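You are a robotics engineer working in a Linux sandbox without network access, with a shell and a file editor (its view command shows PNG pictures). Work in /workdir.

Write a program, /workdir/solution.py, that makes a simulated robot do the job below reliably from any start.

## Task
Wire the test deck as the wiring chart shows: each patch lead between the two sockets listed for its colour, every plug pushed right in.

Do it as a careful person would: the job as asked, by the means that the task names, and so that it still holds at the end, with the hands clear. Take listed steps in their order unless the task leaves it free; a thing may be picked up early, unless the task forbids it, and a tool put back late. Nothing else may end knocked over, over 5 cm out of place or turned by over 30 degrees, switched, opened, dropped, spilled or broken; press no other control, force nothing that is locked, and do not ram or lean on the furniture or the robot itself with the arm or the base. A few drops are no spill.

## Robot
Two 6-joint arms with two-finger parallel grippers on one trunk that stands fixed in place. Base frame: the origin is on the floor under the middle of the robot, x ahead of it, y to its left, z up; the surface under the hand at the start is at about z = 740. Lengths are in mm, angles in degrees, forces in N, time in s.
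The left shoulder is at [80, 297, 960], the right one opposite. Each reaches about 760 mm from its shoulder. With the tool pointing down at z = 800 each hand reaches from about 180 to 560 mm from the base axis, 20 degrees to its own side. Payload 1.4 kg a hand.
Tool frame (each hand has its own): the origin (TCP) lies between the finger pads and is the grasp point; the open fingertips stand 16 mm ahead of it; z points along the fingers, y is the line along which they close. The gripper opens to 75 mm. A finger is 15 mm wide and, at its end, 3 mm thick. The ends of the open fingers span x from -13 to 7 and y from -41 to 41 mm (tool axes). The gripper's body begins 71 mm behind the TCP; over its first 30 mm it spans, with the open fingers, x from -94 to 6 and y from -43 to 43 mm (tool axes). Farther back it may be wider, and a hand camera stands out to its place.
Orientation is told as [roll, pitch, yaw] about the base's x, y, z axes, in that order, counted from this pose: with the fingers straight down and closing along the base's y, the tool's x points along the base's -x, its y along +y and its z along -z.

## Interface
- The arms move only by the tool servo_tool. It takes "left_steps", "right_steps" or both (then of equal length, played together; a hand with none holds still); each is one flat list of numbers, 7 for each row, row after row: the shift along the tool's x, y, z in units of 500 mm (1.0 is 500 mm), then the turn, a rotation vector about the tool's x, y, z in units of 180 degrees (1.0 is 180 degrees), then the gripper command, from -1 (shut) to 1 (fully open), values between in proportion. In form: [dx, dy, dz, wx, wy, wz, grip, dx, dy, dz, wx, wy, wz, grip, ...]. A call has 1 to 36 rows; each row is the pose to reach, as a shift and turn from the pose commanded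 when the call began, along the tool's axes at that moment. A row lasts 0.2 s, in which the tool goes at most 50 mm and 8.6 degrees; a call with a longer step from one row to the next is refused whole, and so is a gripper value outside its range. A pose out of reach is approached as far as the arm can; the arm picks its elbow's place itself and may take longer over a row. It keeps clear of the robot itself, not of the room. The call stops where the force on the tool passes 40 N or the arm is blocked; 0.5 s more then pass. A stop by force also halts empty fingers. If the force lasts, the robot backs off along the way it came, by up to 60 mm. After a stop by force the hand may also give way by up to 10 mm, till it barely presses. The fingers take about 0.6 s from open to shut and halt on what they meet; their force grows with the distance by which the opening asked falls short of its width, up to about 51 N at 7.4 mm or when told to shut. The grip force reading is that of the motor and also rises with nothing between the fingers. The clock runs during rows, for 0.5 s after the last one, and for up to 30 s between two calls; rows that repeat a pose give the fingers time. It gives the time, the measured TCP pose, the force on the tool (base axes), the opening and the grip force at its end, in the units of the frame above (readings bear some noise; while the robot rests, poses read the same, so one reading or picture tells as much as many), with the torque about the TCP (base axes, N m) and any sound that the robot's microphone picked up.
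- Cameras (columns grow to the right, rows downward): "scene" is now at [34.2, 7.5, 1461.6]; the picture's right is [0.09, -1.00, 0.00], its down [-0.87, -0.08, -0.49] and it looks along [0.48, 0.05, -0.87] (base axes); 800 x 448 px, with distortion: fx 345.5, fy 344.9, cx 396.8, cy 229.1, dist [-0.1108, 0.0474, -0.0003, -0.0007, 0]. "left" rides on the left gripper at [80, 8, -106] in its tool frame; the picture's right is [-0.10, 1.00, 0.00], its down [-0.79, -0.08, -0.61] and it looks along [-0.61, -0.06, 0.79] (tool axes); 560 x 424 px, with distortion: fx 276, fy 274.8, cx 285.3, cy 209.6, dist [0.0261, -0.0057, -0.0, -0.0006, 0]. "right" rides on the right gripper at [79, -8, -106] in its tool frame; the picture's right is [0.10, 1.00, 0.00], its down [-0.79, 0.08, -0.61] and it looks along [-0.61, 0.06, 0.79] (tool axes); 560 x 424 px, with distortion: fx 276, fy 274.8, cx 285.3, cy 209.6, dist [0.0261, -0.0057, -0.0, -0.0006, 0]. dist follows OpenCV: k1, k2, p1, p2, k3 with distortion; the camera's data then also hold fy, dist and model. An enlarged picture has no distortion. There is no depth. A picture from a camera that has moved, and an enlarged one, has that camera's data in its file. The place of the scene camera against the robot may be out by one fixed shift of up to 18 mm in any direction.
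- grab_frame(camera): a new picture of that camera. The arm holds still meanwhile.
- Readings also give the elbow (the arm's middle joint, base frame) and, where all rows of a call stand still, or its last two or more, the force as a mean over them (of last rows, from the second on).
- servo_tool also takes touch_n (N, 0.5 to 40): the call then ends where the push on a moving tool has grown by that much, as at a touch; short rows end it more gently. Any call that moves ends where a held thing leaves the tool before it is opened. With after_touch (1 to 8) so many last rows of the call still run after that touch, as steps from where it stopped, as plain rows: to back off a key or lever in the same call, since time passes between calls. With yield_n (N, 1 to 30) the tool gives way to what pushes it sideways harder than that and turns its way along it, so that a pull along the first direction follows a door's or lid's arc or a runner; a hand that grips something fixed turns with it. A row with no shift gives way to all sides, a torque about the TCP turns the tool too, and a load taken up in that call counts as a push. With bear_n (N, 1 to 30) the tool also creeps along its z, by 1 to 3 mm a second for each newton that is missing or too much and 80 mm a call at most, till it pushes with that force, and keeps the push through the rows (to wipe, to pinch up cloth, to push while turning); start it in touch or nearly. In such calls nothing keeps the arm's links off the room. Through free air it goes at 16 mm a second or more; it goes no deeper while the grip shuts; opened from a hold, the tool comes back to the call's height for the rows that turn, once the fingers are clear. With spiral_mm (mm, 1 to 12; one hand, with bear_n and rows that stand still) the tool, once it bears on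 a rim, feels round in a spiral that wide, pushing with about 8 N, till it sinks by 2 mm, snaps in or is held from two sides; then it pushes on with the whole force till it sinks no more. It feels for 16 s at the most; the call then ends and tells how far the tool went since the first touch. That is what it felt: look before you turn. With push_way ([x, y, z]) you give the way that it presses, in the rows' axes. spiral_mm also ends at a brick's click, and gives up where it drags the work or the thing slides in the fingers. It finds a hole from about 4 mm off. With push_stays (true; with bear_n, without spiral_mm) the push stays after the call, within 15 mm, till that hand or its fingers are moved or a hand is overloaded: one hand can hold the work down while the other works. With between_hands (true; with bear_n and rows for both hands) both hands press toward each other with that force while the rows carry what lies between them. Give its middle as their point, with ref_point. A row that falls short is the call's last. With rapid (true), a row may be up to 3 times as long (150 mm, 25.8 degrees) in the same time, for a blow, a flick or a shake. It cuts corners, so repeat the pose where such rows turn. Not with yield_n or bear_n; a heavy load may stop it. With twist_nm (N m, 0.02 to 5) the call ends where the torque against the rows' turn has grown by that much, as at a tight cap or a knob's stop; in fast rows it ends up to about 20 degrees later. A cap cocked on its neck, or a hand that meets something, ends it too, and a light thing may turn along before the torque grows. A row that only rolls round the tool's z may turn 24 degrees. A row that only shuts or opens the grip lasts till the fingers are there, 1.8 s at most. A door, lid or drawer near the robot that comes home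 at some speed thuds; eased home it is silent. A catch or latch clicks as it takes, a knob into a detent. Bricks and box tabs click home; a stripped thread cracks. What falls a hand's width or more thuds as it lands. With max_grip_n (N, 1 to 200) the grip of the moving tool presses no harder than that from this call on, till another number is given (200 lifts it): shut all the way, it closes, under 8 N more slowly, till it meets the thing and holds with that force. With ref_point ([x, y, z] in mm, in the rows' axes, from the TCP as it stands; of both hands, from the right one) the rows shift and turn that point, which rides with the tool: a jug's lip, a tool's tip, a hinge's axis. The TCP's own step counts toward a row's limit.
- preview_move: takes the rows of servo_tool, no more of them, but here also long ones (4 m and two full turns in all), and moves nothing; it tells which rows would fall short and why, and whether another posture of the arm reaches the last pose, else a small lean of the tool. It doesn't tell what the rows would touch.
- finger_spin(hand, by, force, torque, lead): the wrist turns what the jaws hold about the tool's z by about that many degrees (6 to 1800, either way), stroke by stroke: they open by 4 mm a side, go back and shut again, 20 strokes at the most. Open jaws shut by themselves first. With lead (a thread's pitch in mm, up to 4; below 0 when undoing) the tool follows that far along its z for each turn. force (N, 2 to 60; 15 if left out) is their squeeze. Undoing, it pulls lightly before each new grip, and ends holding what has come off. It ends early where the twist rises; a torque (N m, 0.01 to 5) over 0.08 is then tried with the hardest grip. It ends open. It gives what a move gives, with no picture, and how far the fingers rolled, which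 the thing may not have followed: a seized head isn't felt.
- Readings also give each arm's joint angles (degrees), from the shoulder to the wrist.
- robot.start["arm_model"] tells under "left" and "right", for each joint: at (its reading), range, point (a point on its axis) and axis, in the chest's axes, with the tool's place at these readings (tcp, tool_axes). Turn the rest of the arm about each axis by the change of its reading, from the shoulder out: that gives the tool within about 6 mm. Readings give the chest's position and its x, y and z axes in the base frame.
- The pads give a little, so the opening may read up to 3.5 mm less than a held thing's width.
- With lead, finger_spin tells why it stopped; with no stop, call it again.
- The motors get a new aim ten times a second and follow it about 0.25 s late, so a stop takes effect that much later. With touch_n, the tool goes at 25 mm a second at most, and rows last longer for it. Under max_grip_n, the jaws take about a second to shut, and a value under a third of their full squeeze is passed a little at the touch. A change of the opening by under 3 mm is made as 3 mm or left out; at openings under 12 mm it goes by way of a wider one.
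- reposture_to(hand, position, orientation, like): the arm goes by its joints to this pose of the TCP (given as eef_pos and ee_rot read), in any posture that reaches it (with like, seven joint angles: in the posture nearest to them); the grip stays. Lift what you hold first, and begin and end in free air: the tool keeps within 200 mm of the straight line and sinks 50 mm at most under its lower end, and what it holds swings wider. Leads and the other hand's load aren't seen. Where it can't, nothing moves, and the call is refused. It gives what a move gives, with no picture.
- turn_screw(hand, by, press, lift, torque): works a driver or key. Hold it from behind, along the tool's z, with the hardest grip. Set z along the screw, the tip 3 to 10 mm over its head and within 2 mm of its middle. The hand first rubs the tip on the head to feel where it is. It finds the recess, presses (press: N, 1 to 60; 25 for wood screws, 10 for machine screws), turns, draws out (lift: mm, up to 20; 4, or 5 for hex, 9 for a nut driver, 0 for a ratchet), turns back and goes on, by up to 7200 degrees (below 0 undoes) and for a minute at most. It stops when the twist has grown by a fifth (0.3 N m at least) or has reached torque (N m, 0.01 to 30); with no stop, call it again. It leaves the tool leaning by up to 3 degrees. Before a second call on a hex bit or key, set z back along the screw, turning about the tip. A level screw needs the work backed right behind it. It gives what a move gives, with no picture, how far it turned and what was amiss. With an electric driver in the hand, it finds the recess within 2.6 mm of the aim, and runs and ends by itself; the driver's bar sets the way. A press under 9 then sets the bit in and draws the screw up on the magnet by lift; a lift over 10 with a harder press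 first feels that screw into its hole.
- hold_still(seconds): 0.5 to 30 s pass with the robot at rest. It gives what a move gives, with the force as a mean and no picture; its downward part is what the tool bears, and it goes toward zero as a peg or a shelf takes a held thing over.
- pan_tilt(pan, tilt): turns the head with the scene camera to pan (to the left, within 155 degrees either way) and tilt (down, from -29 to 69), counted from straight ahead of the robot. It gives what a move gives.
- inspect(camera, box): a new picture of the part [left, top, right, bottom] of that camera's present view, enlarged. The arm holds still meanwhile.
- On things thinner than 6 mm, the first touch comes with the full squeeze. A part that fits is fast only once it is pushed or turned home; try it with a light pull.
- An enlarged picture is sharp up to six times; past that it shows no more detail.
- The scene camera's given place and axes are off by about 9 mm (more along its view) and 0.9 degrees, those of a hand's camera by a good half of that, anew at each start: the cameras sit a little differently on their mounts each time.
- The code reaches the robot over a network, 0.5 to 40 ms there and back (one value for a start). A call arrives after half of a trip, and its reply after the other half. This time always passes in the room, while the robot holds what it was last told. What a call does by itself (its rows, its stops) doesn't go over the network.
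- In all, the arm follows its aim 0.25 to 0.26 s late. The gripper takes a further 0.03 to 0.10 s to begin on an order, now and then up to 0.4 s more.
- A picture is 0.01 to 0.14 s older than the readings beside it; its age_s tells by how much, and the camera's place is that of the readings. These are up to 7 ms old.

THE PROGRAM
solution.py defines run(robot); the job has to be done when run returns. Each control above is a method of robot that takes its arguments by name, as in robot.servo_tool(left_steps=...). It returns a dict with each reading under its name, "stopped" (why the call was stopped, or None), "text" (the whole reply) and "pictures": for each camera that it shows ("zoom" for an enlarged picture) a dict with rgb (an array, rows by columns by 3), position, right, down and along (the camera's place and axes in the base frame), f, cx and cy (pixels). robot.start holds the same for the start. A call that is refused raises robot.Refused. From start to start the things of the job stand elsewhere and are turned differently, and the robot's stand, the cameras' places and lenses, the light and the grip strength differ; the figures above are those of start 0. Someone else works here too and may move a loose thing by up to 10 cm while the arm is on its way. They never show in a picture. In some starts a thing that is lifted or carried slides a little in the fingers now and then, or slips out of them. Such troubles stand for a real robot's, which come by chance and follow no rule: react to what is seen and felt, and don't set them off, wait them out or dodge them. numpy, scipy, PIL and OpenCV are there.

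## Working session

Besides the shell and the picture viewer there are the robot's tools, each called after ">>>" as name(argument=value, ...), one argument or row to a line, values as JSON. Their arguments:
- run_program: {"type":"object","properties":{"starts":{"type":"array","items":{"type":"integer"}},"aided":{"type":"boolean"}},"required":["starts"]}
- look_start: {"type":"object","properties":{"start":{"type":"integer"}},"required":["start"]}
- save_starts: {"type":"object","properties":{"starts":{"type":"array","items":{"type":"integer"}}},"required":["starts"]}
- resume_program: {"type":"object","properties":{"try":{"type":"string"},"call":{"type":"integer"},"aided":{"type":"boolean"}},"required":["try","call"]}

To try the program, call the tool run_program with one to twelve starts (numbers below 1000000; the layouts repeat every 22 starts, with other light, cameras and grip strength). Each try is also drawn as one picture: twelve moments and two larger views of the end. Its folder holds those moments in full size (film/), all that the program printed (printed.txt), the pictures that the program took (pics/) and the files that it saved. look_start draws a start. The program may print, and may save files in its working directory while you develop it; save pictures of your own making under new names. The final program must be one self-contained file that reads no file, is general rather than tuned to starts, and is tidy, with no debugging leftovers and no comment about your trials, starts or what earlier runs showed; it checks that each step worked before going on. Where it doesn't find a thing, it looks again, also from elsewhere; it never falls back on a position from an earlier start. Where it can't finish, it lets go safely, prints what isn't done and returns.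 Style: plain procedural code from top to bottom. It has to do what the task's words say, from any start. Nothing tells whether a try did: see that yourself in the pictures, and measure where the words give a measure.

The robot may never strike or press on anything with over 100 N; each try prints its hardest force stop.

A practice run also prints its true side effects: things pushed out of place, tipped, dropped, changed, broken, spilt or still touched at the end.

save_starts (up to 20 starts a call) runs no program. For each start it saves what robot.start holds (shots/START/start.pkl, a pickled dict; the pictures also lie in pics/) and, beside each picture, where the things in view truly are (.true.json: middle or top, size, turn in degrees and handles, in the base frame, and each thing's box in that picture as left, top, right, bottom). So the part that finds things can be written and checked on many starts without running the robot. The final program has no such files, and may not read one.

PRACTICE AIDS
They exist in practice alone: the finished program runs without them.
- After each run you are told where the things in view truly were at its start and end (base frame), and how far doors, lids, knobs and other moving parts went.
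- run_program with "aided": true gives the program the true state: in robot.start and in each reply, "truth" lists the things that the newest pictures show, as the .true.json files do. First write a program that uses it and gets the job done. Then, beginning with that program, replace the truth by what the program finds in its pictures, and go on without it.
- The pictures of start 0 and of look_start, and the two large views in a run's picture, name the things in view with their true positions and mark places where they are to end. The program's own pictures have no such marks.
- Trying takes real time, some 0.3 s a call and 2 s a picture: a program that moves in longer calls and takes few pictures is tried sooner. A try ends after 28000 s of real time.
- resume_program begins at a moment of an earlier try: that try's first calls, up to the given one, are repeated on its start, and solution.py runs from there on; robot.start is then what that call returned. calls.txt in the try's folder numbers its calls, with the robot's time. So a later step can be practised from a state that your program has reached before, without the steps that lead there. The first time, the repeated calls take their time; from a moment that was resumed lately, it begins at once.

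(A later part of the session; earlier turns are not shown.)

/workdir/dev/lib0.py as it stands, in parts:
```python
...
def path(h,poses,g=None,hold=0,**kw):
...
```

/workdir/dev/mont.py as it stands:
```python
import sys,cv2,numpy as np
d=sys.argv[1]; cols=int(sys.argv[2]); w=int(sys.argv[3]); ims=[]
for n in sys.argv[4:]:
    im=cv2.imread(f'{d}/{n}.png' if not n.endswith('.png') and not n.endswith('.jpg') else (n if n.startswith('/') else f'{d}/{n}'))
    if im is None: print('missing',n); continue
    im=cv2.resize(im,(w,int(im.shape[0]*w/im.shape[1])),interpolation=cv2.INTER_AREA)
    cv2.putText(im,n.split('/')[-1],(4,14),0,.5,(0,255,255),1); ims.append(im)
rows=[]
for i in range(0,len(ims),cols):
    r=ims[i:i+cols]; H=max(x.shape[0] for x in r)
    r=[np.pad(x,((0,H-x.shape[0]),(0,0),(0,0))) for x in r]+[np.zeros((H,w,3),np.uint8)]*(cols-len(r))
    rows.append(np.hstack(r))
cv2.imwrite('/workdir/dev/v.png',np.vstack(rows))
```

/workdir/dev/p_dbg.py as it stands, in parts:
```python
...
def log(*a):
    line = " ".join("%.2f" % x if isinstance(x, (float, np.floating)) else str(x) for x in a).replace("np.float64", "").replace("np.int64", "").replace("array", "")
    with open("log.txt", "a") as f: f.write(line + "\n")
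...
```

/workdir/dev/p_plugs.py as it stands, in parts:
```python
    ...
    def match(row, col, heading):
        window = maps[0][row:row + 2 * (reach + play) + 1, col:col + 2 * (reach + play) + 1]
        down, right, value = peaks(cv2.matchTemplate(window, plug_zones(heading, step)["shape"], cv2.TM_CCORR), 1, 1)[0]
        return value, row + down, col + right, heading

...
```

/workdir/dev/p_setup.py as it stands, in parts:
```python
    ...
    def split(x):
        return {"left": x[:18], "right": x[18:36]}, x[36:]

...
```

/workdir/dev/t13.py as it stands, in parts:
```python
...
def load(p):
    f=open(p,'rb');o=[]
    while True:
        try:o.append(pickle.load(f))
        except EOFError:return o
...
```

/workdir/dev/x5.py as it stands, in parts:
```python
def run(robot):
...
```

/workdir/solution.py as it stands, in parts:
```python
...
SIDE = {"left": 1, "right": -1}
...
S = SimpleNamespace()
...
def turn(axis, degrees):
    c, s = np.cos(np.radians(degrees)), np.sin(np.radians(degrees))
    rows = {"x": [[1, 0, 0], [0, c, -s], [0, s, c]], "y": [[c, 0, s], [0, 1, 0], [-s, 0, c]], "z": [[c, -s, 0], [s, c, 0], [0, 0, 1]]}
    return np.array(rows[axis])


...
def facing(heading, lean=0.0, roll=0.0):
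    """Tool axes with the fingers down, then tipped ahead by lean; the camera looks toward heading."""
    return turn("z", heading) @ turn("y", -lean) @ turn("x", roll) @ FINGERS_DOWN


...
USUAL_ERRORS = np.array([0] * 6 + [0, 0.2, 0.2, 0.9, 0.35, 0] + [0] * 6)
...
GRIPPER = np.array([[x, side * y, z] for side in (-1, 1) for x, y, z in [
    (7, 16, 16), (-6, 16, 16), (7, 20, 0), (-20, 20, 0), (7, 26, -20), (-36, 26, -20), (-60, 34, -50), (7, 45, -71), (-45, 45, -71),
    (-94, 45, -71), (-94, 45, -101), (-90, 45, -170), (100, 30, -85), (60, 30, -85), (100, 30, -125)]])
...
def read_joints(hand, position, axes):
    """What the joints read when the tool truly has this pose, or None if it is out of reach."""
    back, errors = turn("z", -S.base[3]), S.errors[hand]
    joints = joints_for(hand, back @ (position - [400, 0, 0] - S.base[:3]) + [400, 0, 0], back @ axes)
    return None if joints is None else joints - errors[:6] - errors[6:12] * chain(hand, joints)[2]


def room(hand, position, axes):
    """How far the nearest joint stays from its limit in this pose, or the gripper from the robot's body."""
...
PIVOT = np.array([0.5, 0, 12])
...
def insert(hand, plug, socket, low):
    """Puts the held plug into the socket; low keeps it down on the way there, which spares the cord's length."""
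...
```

View /workdir/dev/v.png

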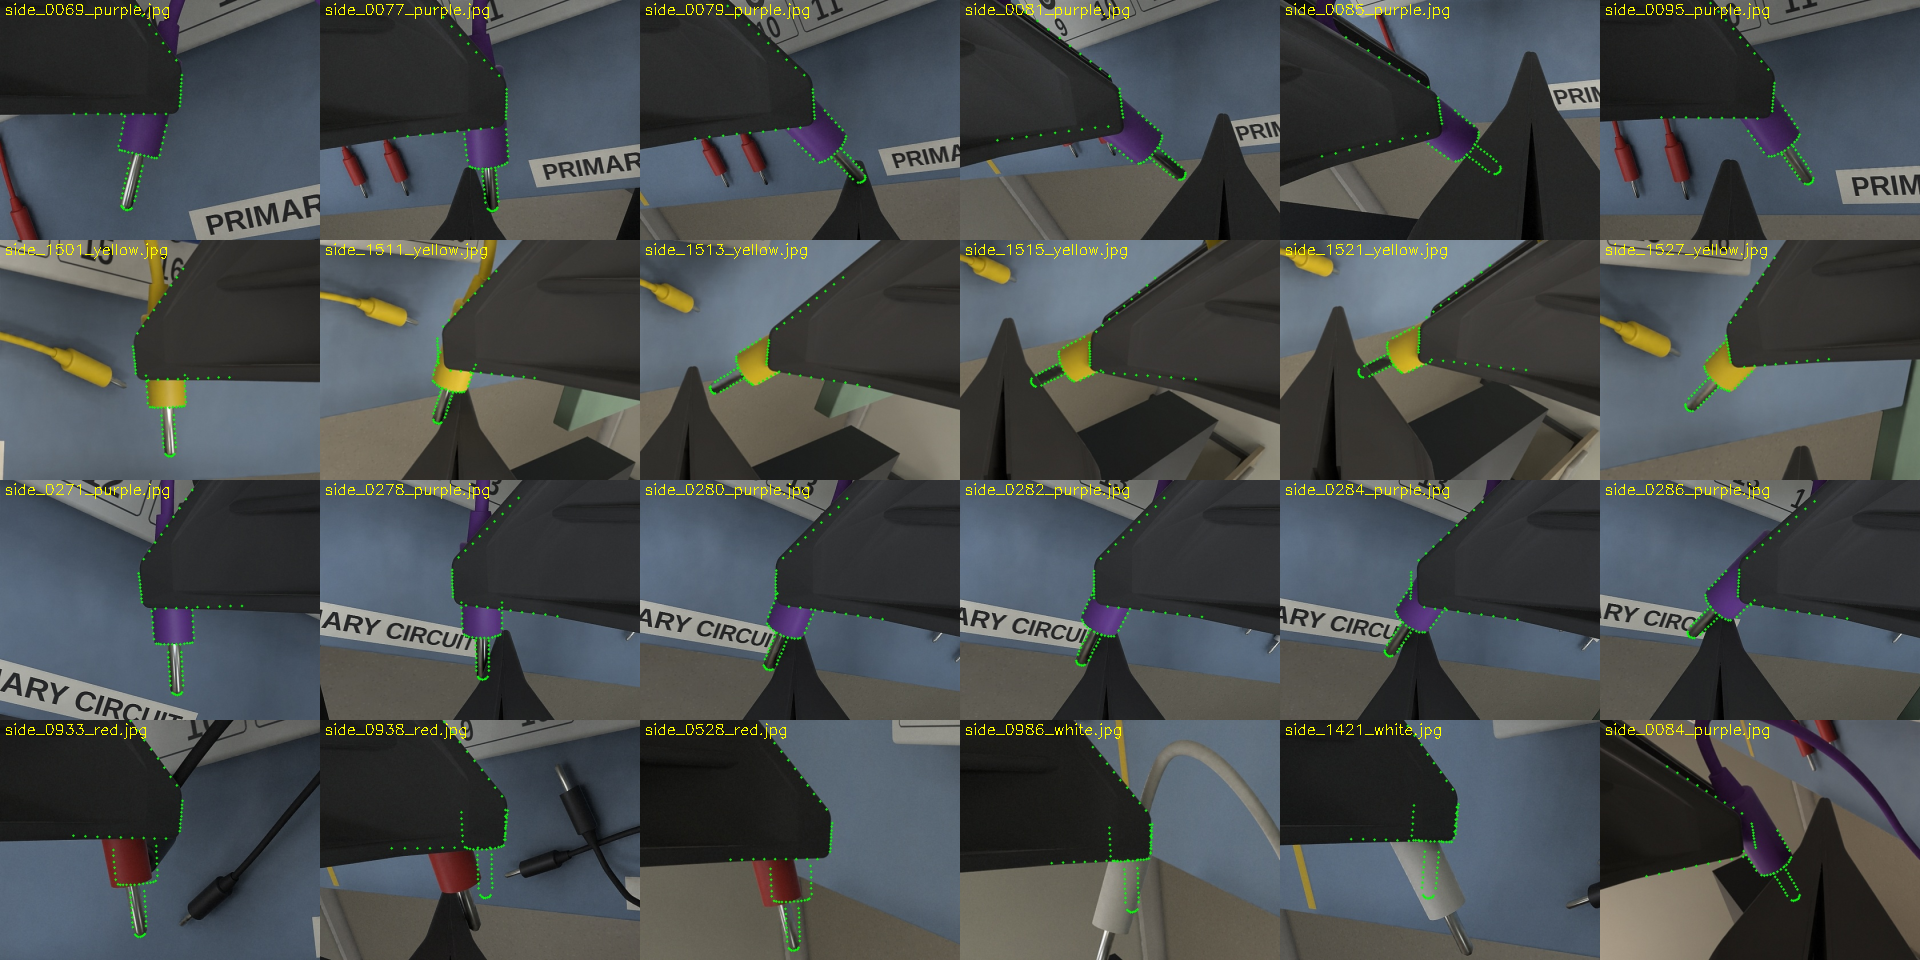

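```bash
cd /workdir; python3 - <<'EOF'
import re
n=0
for d in ['021_start30','021_start31','021_start33']:
    cur=[];last=None;out=[]
    for l in open(f'runs/{d}/log.txt'):
        if re.match(r'[a-z]+ \d+ t=',l):
            if len(cur)>2: out.append(h+' '+' '.join(cur))
            cur=[];h=l.split()[4][0]
        elif l.startswith('   side'):
            last=[float(x) for x in re.findall(r'-?\d+\.?\d*',l)]
        elif l.startswith('     edge'):
            e=[float(x) for x in re.findall(r'-?\d+\.?\d*',l)]
            if len(cur)<7: cur.append('%d(%d,%d)F%.0f'%(last[3],e[0],e[1],e[2]))
    print(d); print('\n'.join(out[:11]))
EOF
sed -n '/^#69 /,/^#84 /p;/^#68 /,/^#84 /p' runs/021_start30/trace.txt | cut -c1-130 | uniq | head -20
```

```text
021_start30
l 99(5,21)F4 99(4,22)F1 85(3,20)F3 50(-1,28)F3 49(-21,29)F1 53(-29,16)F3 52(-31,11)F5
l 92(3,23)F4 91(2,22)F2 64(3,22)F3 62(1,21)F4 58(1,22)F3 54(1,21)F3
l 92(3,24)F3 90(3,23)F3 78(3,23)F2 54(2,22)F2 35(1,22)F3 28(0,23)F3 20(0,24)F4
r 87(5,21)F5 91(2,21)F1 69(3,20)F1 65(2,20)F3 58(2,21)F3 50(1,21)F2
r 70(3,23)F3 68(2,23)F3 54(3,22)F4 48(3,21)F3 40(2,22)F3 26(1,21)F3 21(1,20)F2
l 101(5,23)F2 101(5,21)F4 91(4,22)F2 68(1,22)F2 64(1,21)F4 41(-10,36)F1 41(-20,26)F2
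l 89(4,23)F3 88(3,23)F2 68(3,22)F2 43(-2,28)F2 37(-2,30)F3 32(-3,30)F3 21(-1,31)F3
l 115(5,23)F3 116(5,23)F1 109(5,23)F3 85(3,21)F3 57(-5,30)F1 56(-22,24)F2 54(-25,15)F3
l 86(4,19)F3 86(4,19)F3 84(3,20)F3 77(4,19)F3 73(3,18)F3 61(1,18)F3 52(2,18)F4
r 87(4,21)F3 86(4,20)F3 80(5,19)F3 47(4,22)F3 32(-1,33)F2 27(-16,37)F2 31(-21,29)F3
r 76(4,22)F3 72(4,22)F2 50(3,21)F3 38(3,21)F3 28(2,22)F2 19(2,21)F3
021_start31
l 90(3,23)F3 89(3,23)F1 82(1,23)F3 51(0,23)F3 29(0,23)F2 22(0,23)F3
r 79(5,21)F3 60(3,21)F1 48(1,22)F5 33(1,23)F2 26(0,23)F2 20(1,23)F2
r 99(6,21)F3 97(5,21)F2 87(4,21)F3 79(4,20)F2 60(4,21)F4 42(3,24)F3 33(-11,36)F2
r 72(3,23)F2 68(3,23)F4 75(-3,22)F4 45(3,22)F4 38(0,23)F3 29(2,22)F4 27(1,22)F3
l 102(4,22)F3 102(4,21)F3 88(4,21)F3 80(2,20)F3 50(-12,35)F1 51(-25,23)F2
l 87(4,21)F3 86(3,22)F3 81(2,20)F3 76(2,20)F3 56(0,23)F2 29(-2,33)F3 29(-5,33)F4
l 87(3,22)F2 76(3,21)F3 66(2,21)F3 61(0,21)F3 56(0,20)F2 45(0,21)F3 35(-1,22)F4
l 88(4,22)F3 87(3,23)F2 81(4,23)F2 74(3,22)F3 68(1,22)F3 37(1,23)F3 22(1,24)F3
r 100(6,21)F3 92(5,21)F3 87(5,21)F3 78(2,20)F2 48(-14,40)F1 46(-30,26)F2 62(-37,16)F3
r 94(4,23)F2 90(5,22)F2 72(4,21)F2 58(3,22)F2 34(-3,31)F1 31(-20,39)F2 34(-27,24)F3
r 86(6,22)F3 83(5,22)F3 62(4,22)F2 49(3,21)F3 41(3,22)F3 36(2,21)F3 28(1,21)F2
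021_start33
l 103(2,22)F3 98(1,21)F3 71(2,22)F1 46(-4,33)F1
l 90(2,25)F4 90(1,24)F1 68(1,24)F3 61(1,24)F5 33(3,23)F2 18(2,22)F3
r 78(5,22)F3 74(4,22)F2 67(1,22)F2 54(3,21)F3 53(0,22)F3 41(0,21)F2 28(-1,21)F3
l 89(1,24)F4 84(2,24)F2 70(1,23)F3 56(2,22)F3 19(2,24)F2
l 100(3,20)F2 89(1,19)F2 58(1,23)F1
l 90(2,21)F4 79(3,21)F2 67(2,21)F3 57(3,21)F3 45(3,21)F3 20(0,30)F2
l 88(2,20)F3 84(3,20)F3 77(2,19)F4 68(2,19)F2 39(-3,35)F1 42(-21,32)F2 43(-23,24)F3
l 84(1,21)F2 78(1,21)F3 66(3,20)F3 59(3,20)F3 58(1,21)F3 46(3,20)F4 27(1,23)F4
r 86(5,20)F3 87(5,20)F2 86(2,21)F2 73(2,20)F3 67(2,20)F4 53(2,21)F2 30(-10,38)F1
l 91(1,23)F3 88(2,24)F3 77(2,24)F3 49(1,23)F2 27(2,23)F3 18(2,22)F3
l 89(3,21)F2 75(3,18)F4 60(3,20)F3 41(2,21)F3 28(1,25)F3 24(0,24)F3 18(0,25)F2
#68 t100.8 r116 r n21 turn_upright p[296.1   1.1 963. ] e[-27.8  -1.8 150.9] F[0.8 1.2 0.7] op0.0 gf39   
      miss [-1.7  0.6  0.3] [29. 69. 72. 56. 44. 42.]
#70 t102.7 r119 r n4 turn_upright p[315.2  22.3 913.8] e[-27.9  -1.6 151. ] F[-0.5  0.4  1.9] op0.0 gf39   
      miss [-0.4 -0.3  0. ] [29. 71. 72. 56. 44. 41.]
#71 t103.8 r120 l n3 set_grip p[342.5   8.4 902. ] e[-42.9  11.9 -18.4] F[-1.6  1.4  0.4] op11.3 gf7 {'max_grip_n': 3}  
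#72 t105.3 r122 r n5 turn_upright p[311.   18.5 908.4] e[-30.5  -1.  151. ] F[2.1 2.8 0.8] op0.0 gf39   
      miss [5.2 7.8 9.1] [28. 65. 72. 56. 42. 44.]
#74 t107.0 r125 r n3 turn_upright p[309.2  17.6 907.2] e[-29.5  -1.3 150.9] F[ 0.5 -0.1  0.4] op0.0 gf40   
      miss [3.3 5.5 6.4] [28. 68. 68. 60. 43. 44.]
#76 t109.4 r129 r n3 turn_upright p[306.6  11.5 900.7] e[-27.9  -1.7 150.7] F[1.  2.1 2.1] op0.0 gf39   
      miss [1.4 0.9 1.2] [27. 68. 70. 60. 43. 44.]
#78 t111.1 r133 r n3 turn_upright p[298.9  -2.1 885.5] e[-25.9  -2.3 151.2] F[0.5 2.7 0. ] op0.0 gf39   
      miss [-5.4 -6.5 -6.9] [27. 67. 70. 67. 43. 40.]
#80 t113.0 r136 r n4 turn_upright p[305.6 -15.5 872.1] e[-25.1  -2.2 150.8] F[-0.2  1.2  0.1] op0.0 gf39   
      miss [-6.4 -8.1 -8.7] [27. 64. 67. 67. 43. 40.]
#82 t115.0 r139 r n5 turn_upright p[320.2 -16.5 870.1] e[-26.5  -2.5 150.9] F[-2.  -2.2 -0.2] op0.0 gf39   
      miss [-4.3 -2.1 -4.7] [27. 63. 69. 67. 43. 40.]
#84 t116.9 r143 r n4 turn_upright p[327.  -18.4 871.5] e[-25.6  -2.9 150.8] F[-4.2 -2.7 -0.2] op0.0 gf39   
```

```bash
cd /workdir; grep -A200 "^blue 8 t=259" runs/021_start33/log.txt | grep -E "^   (aim|in |spiral|push|eased|open|socket|own|pull)|SETB" | head -14 | cut -c1-110; echo; grep -A200 "^blue 8 t=410" runs/021_start32/log.txt | grep -E "^   (aim|in |spiral|push|eased|open|socket|own|pull)|SETB" | head -12 | cut -c1-110; python3 - <<'EOF'
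import glob,subprocess
def pick(d,pre,a,b):
    return [f[5:] for f in sorted(glob.glob(f'runs/{d}/{pre}_*.jpg')) if a<=int(f.split(pre+'_')[1].split('_')[0])<=b]
fs=pick('021_start33','own',250,337)[:2]+pick('021_start33','in',250,337)[:2]+pick('021_start32','own',280,364)[:2]+pick('021_start32','in',280,364)[:2]
subprocess.run(['python3','dev/mont.py','runs','4','400']+fs,check=True)
EOF
cat runs/021_start3*/log.txt | awk '/^   in -6/{n++} /^   spiral/{s++} /^   open/{o++} /push.*snap/{p[$2]++} END{print n,s,o; for(k in p)print k,p[k]}'
```

```text
   socket 22 [ 0.2 -0.1 -0.7] [-0.1  0.1 -0. ]
   own #280 [0.  0.1 1.6 0.  0. ] 0.40
   aim [-0.1  1.6  4.6]
   in 1.50 [-0.8  0.6  0.9] [-0.5, -0.8, 0.4]
   in -2 [-0.4  0.4 -1.8] [-5.3, -3.9, 0.5]
   in -6 [-0.6  0.1 -4.3] [-2.9, -0.7, 3.2]
   push 14 [ -0.9   0.1 -11.4] [-2.8, -0.6, 12.4] None
   push 20 [  0.5   0.9 -13.2] [-4.0, -2.4, 19.6] None
   push 25 [  0.7   1.6 -14.3] [-8.2, -4.0, 24.5] None
   push 30 [ -0.    1.1 -16.4] [-9.6, -6.0, 29.7] None
   eased [  0.5   0.3 -12.9] [-2.4, -1.2, 6.0]
   pull 8 [  1.1   0.7 -10.8] [-0.9, -1.2, -5.7] None
   pull 14 [-0.7  0.  -4.8] [0.1, 0.2, -6.6] None
   pull 20 [-5.9 -4.3 51.6] [-1.1, -0.2, -1.9] None

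   socket 13 [ 0.9 -1.  -0.7] [-0.   0.2  0. ]
   own #309 [ 0.   0.   3.1  0.  -7. ] 0.40
   aim [1.8 1.1 5.2]
   in 1.50 [0.5 1.5 2.2] [0.8, 0.8, 0.6]
   in -2 [ 0.1 -0.5 -2.1] [0.4, -0.6, 1.0]
   in -6 [-0.5  0.2 -5.3] [0.0, -0.2, 1.8]
   push 14 [-1.   0.5 -8.9] [0.4, -2.0, 12.6] None
   push 20 [ 0.5  1.5 -9.5] [-2.6, -1.6, 17.6] None
   push 25 [  1.6   2.4 -10.9] [-5.3, -3.4, 24.3] None
   push 30 [  1.5   2.7 -11.9] [-7.5, -4.8, 30.2] None
   eased [ 1.7  3.7 -9.1] [-3.2, -2.6, 5.6]
   pull 8 [ 2.1  2.4 -8.1] [-3.1, -0.5, -4.6] None
113 33 75
14 21
20 32
25 21
30 1
```

View /workdir/dev/v.png

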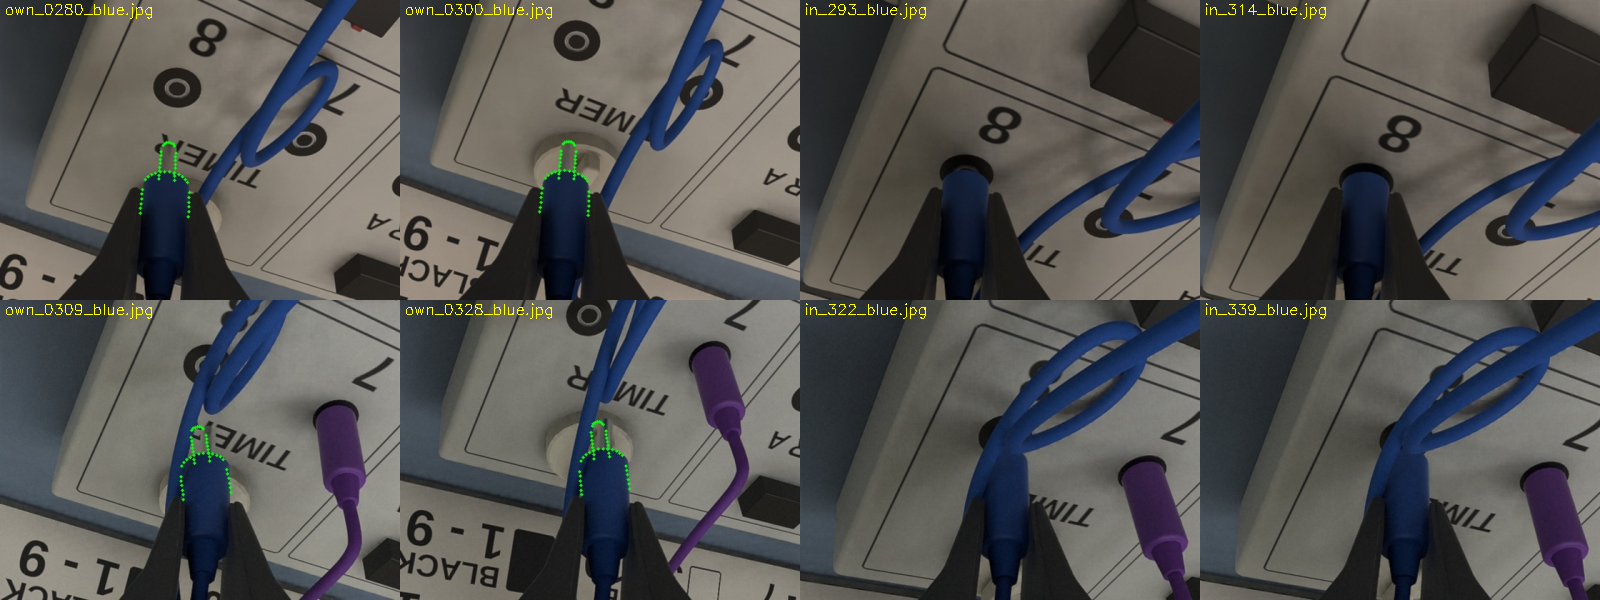

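```bash
cd /workdir; cat > dev/ins.py <<'EOF'
import sys,re
num=lambda l:[float(x) for x in re.findall(r'-?\d+\.?\d*',l)]
for d in sys.argv[1:]:
    cur=None;ok=[];bad=[]
    for l in open(f'runs/{d}/log.txt'):
        if re.match(r'[a-z]+ \d+ t=',l): w=l.split(); h=f'{w[0][:3]}{w[1]}{w[4][0]}'
        elif l.startswith('   own'): n=num(l); own='#%d a%.0f k%.0f'%(n[0],n[3],n[5]); 
        elif l.startswith('   aim'): cur=f'{h} {own}'
        elif l.startswith('   in -6'): cur+=' in%.0f,%.0f,%.0f'%tuple(num(l)[1:4])
        elif l.startswith('   spiral'): cur+=' SP%.0f,%.0f,%.0f'%tuple(num(l)[:3])
        elif l.startswith('   push'): n=num(l); cur+=' %d:%.0f'%(n[0],n[3])+('!' if 'snap' in l else '')
        elif l.startswith('   eased'):
            (ok if '!' in cur else bad).append(cur)
    print('==',d,' '.join(c.split()[0]+('s' if 'SP' in c else '')+'@'+c.split()[-1][:2] for c in ok)); print('\n'.join(bad))
EOF
python3 dev/ins.py 021_start30 021_start31 021_start32 021_start33
```

```text
== 021_start30 pur4l@25 pur4Us@25 pur4U@25 blu16r@25 blu16U@25 blu16Us@25 blu16U@25 blu16U@20 red11ls@25 red11U@25 gre15rs@14 gre15r@14 gre6r@20 whi10l@25 whi10U@14 ora12r@20 ora13r@25
pur4l #183 a0 k0 in2,-3,0 SP4,-2,0
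blu16r #397 a1 k0 in-2,2,-5 14:-12 20:-13 25:-15 30:-17
blu16r #415 a-2 k0 in1,2,1 SP3,0,1
blu16U #582 a1 k0 in1,2,-1 SP2,3,-1
red11l #840 a1 k1 in1,-0,-1 SP3,-0,-1
gre15r #1209 a2 k0 in1,-0,-1 SP3,0,-1
yel14r #1595 a2 k0 in-1,-0,-5 14:-13 20:-14 25:-15 30:-18
yel14r #1615 a-2 k1 in1,-0,0 SP2,0,0
yel14r #1629 a0 k-1 in0,0,-1 SP2,1,-1
yel14r #1727 a-1 k1 in1,-0,1 SP2,0,1
yel14r #1738 a1 k-1 in-2,-2,-1 SP0,-0,-1
yel14r #1750 a1 k0 in-1,-1,-1 SP-0,1,-8 14:-12 20:-13 25:-15 30:-17
== 021_start31 pur4l@20 pur7r@20 blu16r@14 blu16U@14 blu16U@14 blu8r@14 bla9l@25 bla9U@20 bla9U@25 bla9U@20 bla1l@14 red11l@14 red11U@14 red11U@14 red11U@14 red11U@14 red11U@14 red11U@14 gre15r@25 gre6rs@20 whi10l@25 whi3ls@25 yel14r@14 yel5r@20 ora12r@25 ora13r@30
pur4l #95 a1 k0 in1,-3,-0 SP2,-2,-2
bla9l #466 a2 k-1 in-1,0,-1 SP0,-1,-7 14:-11 20:-12 25:-13 30:-15
bla9l #485 a-1 k1 in-1,-0,-5 14:-12 20:-14 25:-15 30:-18
bla9U #608 a1 k6 in1,-0,1 SP2,-0,1
bla9U #673 a0 k-2 in0,-2,0 SP2,-2,1
bla9U #685 a1 k4 in-1,1,-6 14:-13 20:-15 25:-18 30:-20
red11U #857 a-1 k-1 in-0,-1,1 SP1,1,1
red11U #871 a0 k1 in1,-1,0 SP3,0,-0
== 021_start32 pur4l@20 pur7l@20 blu16l@25 red11l@20 red2l@25 gre15r@20 gre15U@20 gre15U@20 gre15U@20 gre15U@20 gre15U@20 yel14r@20
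pur4l #115 a0 k0 in3,-1,0 SP4,-2,0
pur7l #181 a0 k-1 in0,1,-0 SP3,1,-1
blu8r #309 a3 k-7 in-0,0,-5 14:-9 20:-10 25:-11 30:-12
blu8r #328 a-1 k1 in2,1,-4 14:-10 20:-10 25:-12 30:-12
blu8r #345 a1 k-1 in0,1,-2 SP2,2,-9 14:-10 20:-11 25:-11 30:-12
gre15U #847 a1 k-1 in0,1,-1 SP0,2,-0
yel14r #1058 a-0 k2 in-1,0,-4 14:-11 20:-13 25:-14 30:-16
== 021_start33 blu16l@20 blu16U@20 blu16U@20 blu16U@20 red11l@14 red2l@20 gre15r@25 gre15l@20 gre15U@20 gre15U@14 gre15U@20 gre15U@20 whi10l@25 whi3l@20 yel14r@14 yel14Us@14 yel14U@14 yel5l@20 ora12l@20 ora12U@20
blu8r #280 a2 k0 in-1,0,-4 14:-11 20:-13 25:-14 30:-16
blu8r #300 a0 k0 in-0,1,-5 14:-13 20:-15 25:-16 30:-20
blu8r #321 a-2 k0 in-1,1,-4 14:-11 20:-14 25:-15 30:-18
blu16U #372 a1 k-1 in1,1,-0 SP2,1,-1
blu16U #386 a0 k1 in0,-0,-1 SP3,-1,-1
blu8l #447 a1 k0 in1,2,-6 14:-12 20:-14 25:-16 30:-17
blu8l #464 a-1 k0 in-0,-0,-5 14:-11 20:-13 25:-15 30:-15
blu8l #484 a1 k0 in-0,-3,-2 SP2,-4,-4 14:-4 20:-30
gre15r #918 a1 k0 in1,0,-1 SP-0,1,-10 14:-12 20:-13 25:-16 30:-18
yel5l #1540 a1 k1 in1,0,-2 SP2,0,-3
ora12U #1744 a-0 k0 in1,-1,-0 SP1,-1,-1
```

```bash
cd /workdir; python3 - <<'EOF'
import re,numpy as np,pickle
np.set_printoptions(precision=1,suppress=True,linewidth=150)
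num=lambda l:[float(x) for x in re.findall(r'-?\d+\.?\d*',l)]
for d in (30,31,32,33):
    R=[]
    for l in open(f'runs/021_start{d}/log.txt'):
        if l.startswith('   aim'): cur=[num(l)[:3]]
        elif l.startswith('   in '): 
            cur.append(num(l)[1:4])
            if len(cur)==4: R.append(cur)
    R=np.array(R); ok=R[:,3,2]<-3
    print(d,ok.sum(),'ok: aim sd',R[ok,0].std(0),'at1.5',R[ok,1].mean(0),R[ok,1].std(0),'in',R[ok,3].mean(0),R[ok,3].std(0))
    print('   bad at1.5',' '.join(str(x) for x in R[~ok,1]).replace('  ',' ').replace('[ ','[')[:330])
n=0
f=open('runs/021_start30/rows.pkl','rb')
while n<5:
    k,rows,opt,r=pickle.load(f)
    if 'spiral_mm' in opt:
        n+=1; print(k,[l for l in r['text'].split('\n') if 'spiral' in l or 'felt' in l or 'touch' in l])
EOF
```

```text
30 15 ok: aim sd [0.8 0.7 0.9] at1.5 [-0.3 -0.   0.7] [0.9 0.8 1. ] in [-0.8  0.  -4.7] [0.9 0.5 0.7]
   bad at1.5 [1.7 -1.3 3.8] [0.6 -0.5 1.5] [1.3 2.2 1.6] [-1.8 -1.  0.4] [3.1 1.1 3.1] [-0.3 0.5 1.4] [-1.8 2.  1.1] [-1.7 -1.4 0.6] [2.9 0.2 2.7] [0.9 0.7 1.2] [1.5 0.8 2. ] [0.8 0.6 1.7] [-1.4 -1.4 -0.1] [-1.5 -1.6 -0.7]
31 26 ok: aim sd [0.8 0.6 0.7] at1.5 [-0.   0.2  1. ] [1.1 0.9 1.3] in [-0.5  0.5 -4.6] [0.7 0.6 0.7]
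   bad at1.5 [0.4 -0.5 2.2] [-1.  1.1 -0.8] [0.7 -0.4 1.9] [1.7 -1.  1.9] [0.4 -0.1 1.7] [1. -0.6 0.8] [-0.2 0.2 1.2] [1.3 -0.3 1.7]
32 15 ok: aim sd [1.2 0.7 0.9] at1.5 [ 0.  -0.5  1.4] [1.2 1.2 1.5] in [-0.1  0.2 -4.5] [1.  0.9 0.6]
   bad at1.5 [2.4 -0.2 0.7] [2. -1.  2.9] [0.9 -0.3 2.8] [-0.9 1.  0.2]
33 24 ok: aim sd [1.  0.8 1. ] at1.5 [-0.2  0.1  1.1] [1.  0.8 1.1] in [-0.5  0.4 -4.6] [0.8 0.9 0.6]
   bad at1.5 [2.3 1.3 1.8] [-0.9 0.4 1.4] [1.5 -2.6 4.8] [2.4 -0.  3.1] [-2. -0.9 0.6] [2. -0.9 1. ] [4.6 -0.7 3.6]
192 ['the left tool went since the first touch: [0.5, -0.5, 0.0]']
249 ['the left tool went since the first touch: [-0.3, -0.1, -6.0]']
425 ['the right tool went since the first touch: [0.7, 0.2, -0.1]']
544 ['the right tool went since the first touch: [1.6, 1.0, -9.7]']
591 ['the right tool went since the first touch: [0.2, 0.4, -0.1]']
```

```bash
cd /workdir; cat > dev/t17.py <<'EOF'
import sys; sys.path.insert(0,'/workdir')
from solution import *
from scipy.optimize import differential_evolution
S.errors, S.base = {h: USUAL_ERRORS for h in SIDE}, np.zeros(4)
def rel(side, slant, beta, gamma):
    base = np.array([[0, side, 0], [0, 0, side], [1, 0, 0]], float)   # x_h = +z, y_h = side*x, z_h = side*y
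    return turn("y", slant) @ turn("z", gamma * side) @ base @ turn("y", -beta)
def helper(hp, hR, slant, beta, gamma):
    R = hR @ rel(1, slant, beta, gamma)
    return hp + hR @ (PIVOT + turn("y", slant) @ [0, 0, 18]) - R @ [-9, 0, 11], R
if __name__ == '__main__':
    print(np.linalg.det(rel(1,0,0,0)), rel(1,0,45,20))
    for beta, gamma in ((45, 0), (45, 15), (45, 30), (35, 15)):
        for y in (-60, 80, 240):
            def cost(p):
                hp, hR = np.array([340, y, 900.]), facing(*p)
                r = min([room("left", hp, hR)] + [room("right", *helper(hp, hR, s, beta, gamma)) for s in (105, 75, 45, 8)])
                low = min((q + GRIPPER @ R.T)[:, 2].min() for q, R in [helper(hp, hR, s, beta, gamma) for s in (105, 8)])
                return -min(r, 25) + 0.01 * np.abs(p).sum() + 0.2 * max(830 - low, 0)
            r = differential_evolution(cost, [(-90, 60), (-45, 45), (-80, 20)], maxiter=25, popsize=10, seed=0, polish=False)
            hp, hR = np.array([340, y, 900.]), facing(*r.x)
            print(beta, gamma, y, r.x, '%.1f' % r.fun, read_joints("left", hp, hR).round(), *[read_joints("right", *helper(hp, hR, s, beta, gamma)).round() for s in (105, 8)])
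EOF
python3 dev/t17.py 2>&1 | sed 's/\. / /g; s/  */ /g'
```

```text
1.0 [[-0.2 0.9 -0.2]
 [ 0.7 0.3 0.7]
 [ 0.7 0 -0.7]]
45 0 -60 [ 0.6 -17.8 -73.4] -24.1 [ 31 36 120 -34 30 80.] [ 45 4 117 39 106 63.] [ 14 12 125 25 30 -48.]
45 0 80 [ 18.1 -12 -70.9] -24.0 [ 11 19 145 -36 31 68.] [ 57 20 100 32 106 58.] [ 33 29 104 19 30 -43.]
45 0 240 [ 17.3 -15.4 -60.1] -19.1 [-18 26 116 54 30 -1.] [ 64 51 50 49 102 72.] [ 47 47 88 -17 35 -5.]
45 15 -60 [ 2.8 -21.5 -67 ] -24.1 [ 31 34 117 -18 32 75.] [ 44 12 106 51 105 56.] [ 14 5 139 2 32 -40.]
45 15 80 [ 15.3 -12.1 -67.2] -24.1 [ 11 17 139 -19 30 59.] [ 59 28 86 47 112 57.] [ 35 19 125 -14 40 -32.]
45 15 240 [ 38.2 -4.7 -63.4] -20.6 [-21 4 147 1 30 36.] [ 65 52 50 46 106 41.] [ 47 50 77 3 30 -42.]
45 30 -60 [ 13.6 -14.7 -68.6] -24.0 [ 33 29 129 -39 45 84.] [ 50 15 104 51 116 42.] [ 16 1 145 -7 35 -55.]
45 30 80 [ 23.7 -13.7 -67 ] -22.9 [ 12 15 147 -33 36 71.] [ 61 37 72 60 116 43.] [ 36 18 128 -20 42 -42.]
45 30 240 [ 38.8 1.4 -57.4] -15.6 [-19 -2 147 5 38 34.] [ 68 53 50 45 113 36.] [ 48 48 99 -43 37 -34.]
35 15 -60 [ 3.3 -13.6 -61.1] -24.2 [ 32 30 114 -6 39 64.] [ 40 8 111 44 96 55.] [ 17 2 141 -1 38 -41.]
35 15 80 [ 12.7 -4.1 -61.2] -24.2 [ 13 14 135 -5 36 46.] [ 56 24 93 40 104 59.] [ 38 17 129 -20 49 -32.]
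35 15 240 [ 34.1 4.4 -63.8] -23.7 [-20 3 147 1 30 28.] [ 65 52 51 45 105 44.] [ 50 44 84 1 45 -47.]
```

```bash
cd /workdir; awk -F'[# ]' '/^#/{n=$2} n>=408 && n<=426' runs/021_start32/trace.txt | grep -v miss | sed -E 's/ +/ /g; s/\[ /[/g; s/ r[0-9]+//' | cut -c1-200 | head -16; echo; awk -F'[# ]' '/^#/{n=$2} n>=82 && n<=90' runs/021_start33/trace.txt | grep -v miss | sed -E 's/ +/ /g; s/\[ /[/g; s/ r[0-9]+//' | cut -c1-150 | head -8; echo;  awk -F'[# ]' '/^#/{n=$2} n>=135 && n<=139' runs/021_start30/trace.txt | grep -v miss | sed -E 's/ +/ /g; s/\[ /[/g; s/ r[0-9]+//' | cut -c1-200 | head -6; grep -h -i "deck" runs/00[5-9]*/log.txt runs/01[0-3]*/log.txt runs/00*/printed.txt 2>/dev/null | grep -oE "\[ ?[34][0-9][0-9]\.[0-9]* +-?[0-9.]+" | awk '{gsub(/\[/,""); printf "%d,%d ",$1,$2}' | cut -c1-500
```

```text
#408 t619.8 l n3 pick p[363.8 -105. 793.5] e[0. -12.3 -14. ] F[-2.5 3.4 0.3] op40.2 gf0 
#410 t621.1 l n3 pick p[365.6 -101.2 767.6] e[0.7 -11. -14.1] F[-2.8 3.9 1.9] op24.2 gf0 
#411 t622.1 l n2 settle p[367.2 -101.8 766.9] e[0.3 -11.5 -13.9] F[0.7 -1.5 -0.1] op24.2 gf0 
#412 t623.0 l n2 settle p[371.6 -109.3 787. ] e[-1.1 -13.2 -13.9] F[-1.6 2.2 0.2] op24.2 gf0 
#413 t625.9 l n17 run p[408.8 6.1 872.1] e[-23.6 -0.6 -11.7] F[-4.2 -2.6 -2.5] op20.3 gf0 stopped in row 10 (left hand): the force on the tool passed its limit at 45 N (the readings are from after the
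#413 t625.9 r n17 run p[329.7 -389.9 979.4] e[0.1 0.2 -0. ] F[0.3 -0.1 -0.3] op39.8 gf0 stopped in row 10 (left hand): the force on the tool passed its limit at 45 N (the readings are from after the 
#415 t627.8 l n13 pick p[417.3 3.9 868.7] e[-34.9 1.7 -14. ] F[-7.3 -1.5 -3.5] op40.2 gf0 stopped in row 6 (left hand): the force on the tool passed its limit at 46 N (the readings are from after the 
#415 t627.8 r n13 pick p[329.7 -389.9 979.9] e[0. 0.1 -0. ] F[1.5 0.2 1.6] op39.8 gf0 stopped in row 6 (left hand): the force on the tool passed its limit at 46 N (the readings are from after the 
#416 t629.9 l n8 let_go p[406.3 -15.3 883.6] e[-5.3 -9.1 -14.3] F[-6.2 -2.4 -7.4] op39.4 gf0 
#417 t631.4 l n13 let_go p[411.2 -14. 894.5] e[-22.2 -5.6 -12.1] F[-3.8 1.3 -0.7] op39.8 gf0 stopped in row 5 (left hand): the force on the tool passed its limit at 45 N (the readings are from after t
#418 t634.4 l n12 loose_plugs p[330.9 397.7 1018.9] e[6.8 -1. -0.5] F[2.3 0. 1.1] op39.8 gf0 
#418 t634.4 r n12 loose_plugs p[329.9 -389.3 979.4] e[0. 0.1 -0. ] F[1.7 -0.1 1.2] op39.8 gf0 
#419 t635.4 l n2 let_go p[328.9 390.2 975.3] e[-0.2 0.7 0. ] F[-0.9 1. -0.8] op39.8 gf0 
#420 t636.3 r n2 let_go p[328.9 -389.6 979.1] e[0.1 0.3 -0. ] F[-1.5 -0.5 -1.1] op39.8 gf0 
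#421 t637.2 l n2 loose_plugs p[329.2 390.1 978. ] e[0. 0.1 -0.1] F[0.4 -0.1 -1. ] op39.8 gf0 
#421 t637.2 r n2 loose_plugs p[329.3 -389.7 979.4] e[0.1 0.3 -0. ] F[-1.4 0.5 -0.6] op39.8 gf0 

#83 t115.2 r n5 turn_upright p[322.3 120.2 861.8] e[-55.9 -10.2 166.7] F[-0.1 -0.3 0.7] op0.0 gf39 
#85 t117.5 l n6 let_go p[337. 133. 900.7] e[0.7 -0.2 1.5] F[1.8 -1.6 0.2] op11.2 gf4 
#86 t119.8 r n10 let_go p[331.5 126.5 865.4] e[-39.7 -10. 161. ] F[0. 0.8 -0.3] op24.0 gf0 stopped in row 6 (left hand): the held thing left the tool;
#87 t124.7 l n22 loose_plugs p[331.8 390.3 981. ] e[0.2 0.2 -0.4] F[0.3 -0.2 -1.2] op0.0 gf9 
#87 t124.7 r n22 loose_plugs p[326.5 -392.6 976. ] e[0.7 0.3 -0.4] F[-0.4 -0.6 -1. ] op24.0 gf0 
#90 t127.4 l n9 loose_plugs p[149.5 598.8 1010.6] e[0.2 0.3 59.7] F[-0.4 -3.3 -3. ] op0.0 gf9 
#90 t127.4 r n9 loose_plugs p[146.1 -603.2 1007.2] e[-0.2 0. -60.7] F[-0.8 1.8 -1.4] op24.0 gf0 

#135 t189.3 l n9 let_go p[343.4 10.5 900. ] e[-4. -6.9 -18.1] F[1.4 -1. -0.6] op11.3 gf4 
#136 t191.0 r n7 let_go p[313.6 -40.9 889.6] e[-1.2 0.3 146.5] F[-3.4 -3.6 0.2] op24.0 gf0 SHORT arm can: row 6 (row 6: the arm would meet the other arm; short by 2.0 mm and 6.0 degrees)
#137 t191.9 r n20 let_go p[313.4 -41.2 890.4] e[-1.2 0.1 146.2] F[-3.1 -3.6 -0.2] op24.0 gf0 SHORT arm can: row 2 (row 2: the arm would meet the other arm; short by 26.0 mm and 8.0 degrees)
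#138 t192.7 l n19 loose_plugs p[361.2 49.3 910.2] e[-3.1 -6.3 -16.7] F[3.6 -2.4 1.1] op11.6 gf4 SHORT arm can: row 1 (row 1: the arm would meet the other arm; short by 26.0 mm and 8.0 degrees)
#138 t192.7 r n19 loose_plugs p[318.5 -35.9 891.6] e[-2.9 0.3 146.2] F[-1.7 -1.9 -0.5] op24.0 gf0 SHORT arm can: row 1 (row 1: the arm would meet the other arm; short by 26.0 mm and 8.0 degrees)
#139 t194.0 r n4 let_go p[323.3 -30.2 899.6] e[-1.2 0.1 145.7] F[-1.8 -1.8 0.1] op24.0 gf0 
```

```bash
cd /workdir; awk -F'[# ]' '/^#/{n=$2} n>=423 && n<=431' runs/021_start32/trace.txt | grep -v miss | sed -E 's/ +/ /g; s/\[ /[/g; s/ r[0-9]+//' | cut -c1-220 | head -8; python3 - <<'EOF'
import pickle
f=open('/workdir/runs/021_start32/rows.pkl','rb')
while True:
    k,rows,opt,r=pickle.load(f)
    if k in (413,415): print(k,r['stopped'][:420],r['left_joint angles'])
    if k>415: break
EOF
cat runs/021_start3*/trace.txt | grep SHORT | sed -E 's/.* ([lr]) n[0-9]+ ([a-z_]+) .*\(row [0-9]+: ([^;]*);.*/\2 \3/' | cut -c1-90 | sort | uniq -c | sort -rn | head -8; python3 - <<'EOF'
import json,glob
for s in range(22):
    for f in glob.glob(f'/workdir/shots/{s}/pics/*scene*.true.json'):
        t=json.load(open(f)); t=t if isinstance(t,list) else list(t.values())[0]
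        print(s,min(x['centre'][0] for x in t if 'plug' in x['name']),end='; ')
EOF
ls runs | cut -c1-3 | uniq -c | tr -s ' ' | tr '\n' ','
```

```text
#424 t639.8 l n10 loose_plugs p[151.9 603.4 1010.2] e[-0.2 -0. 60.1] F[-0.1 -2.4 -0.8] op39.8 gf0 SHORT row 8 (row 8: joint 4 at its end (1 is at the shoulder); short by 37.0 mm and 8.0 degrees)
#424 t639.8 r n10 loose_plugs p[215.2 -560.6 996.7] e[0. 0.9 -45.2] F[-1.5 2.5 -0.8] op39.8 gf0 SHORT row 8 (row 8: joint 4 at its end (1 is at the shoulder); short by 37.0 mm and 8.0 degrees)
#425 t642.1 l n9 let_go p[328.4 388.7 980.8] e[-0.1 -0.2 0. ] F[1.8 0.5 1.2] op39.8 gf0 
#426 t644.3 r n8 let_go p[327.8 -388.4 982.3] e[0. -0.2 0.2] F[1.8 -1.4 1. ] op39.8 gf0 
#427 t645.2 l n2 loose_plugs p[328.4 389.8 980.8] e[0. 0.3 0.1] F[-2.8 0.7 -1.1] op39.8 gf0 
#427 t645.2 r n2 loose_plugs p[328.9 -391.6 980.5] e[-0.5 0.1 -0.2] F[-1. 1.7 -0.4] op39.8 gf0 
#430 t647.7 l n9 loose_plugs p[184.7 585. 1005.2] e[0. 0.2 52.4] F[0. -1.8 -1.5] op39.8 gf0 SHORT row 7 (row 7: joint 4 at its end (1 is at the shoulder); short by 23.0 mm and 5.0 degrees)
#430 t647.7 r n9 loose_plugs p[202.4 -568.5 1002.7] e[-0.3 -0.5 -47.9] F[-1. 3.9 -2.9] op39.8 gf0 SHORT row 7 (row 7: joint 4 at its end (1 is at the shoulder); short by 23.0 mm and 5.0 degrees)
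413 stopped in row 10 (left hand): the force on the tool passed its limit at 45 N (the readings are from after the stop); the commanded pose is now the measured one [33.4, 51.6, 0.0, 58.7, 60.5, 66.2, 24.0]
415 stopped in row 6 (left hand): the force on the tool passed its limit at 46 N (the readings are from after the stop); the commanded pose is now the measured one [29.8, 55.1, 0.0, 57.1, 59.1, 53.9, 19.8]
     38 loose_plugs joint 4 at its end (1 is at the shoulder)
     16 let_go the arm would meet the other arm
      5 pick the arm would meet the robot's body
      4 loose_plugs the arm would meet the other arm
      2 settle the arm would meet the robot's body
      1 set_grip the arm can't take that pose from this posture
      1 pull_out the arm can't take that pose from this posture
      1 calibrate joint 4 at its end (1 is at the shoulder)
 1 002, 1 004, 1 005, 1 006, 1 007, 1 008, 1 009, 1 010, 1 011, 4 012, 4 013, 4 014, 4 015, 1 016, 4 017, 4 018, 1 019, 3 020, 4 021,Traceback (most recent call last):
  File "<stdin>", line 5, in <module>
TypeError: 'float' object is not iterable
```

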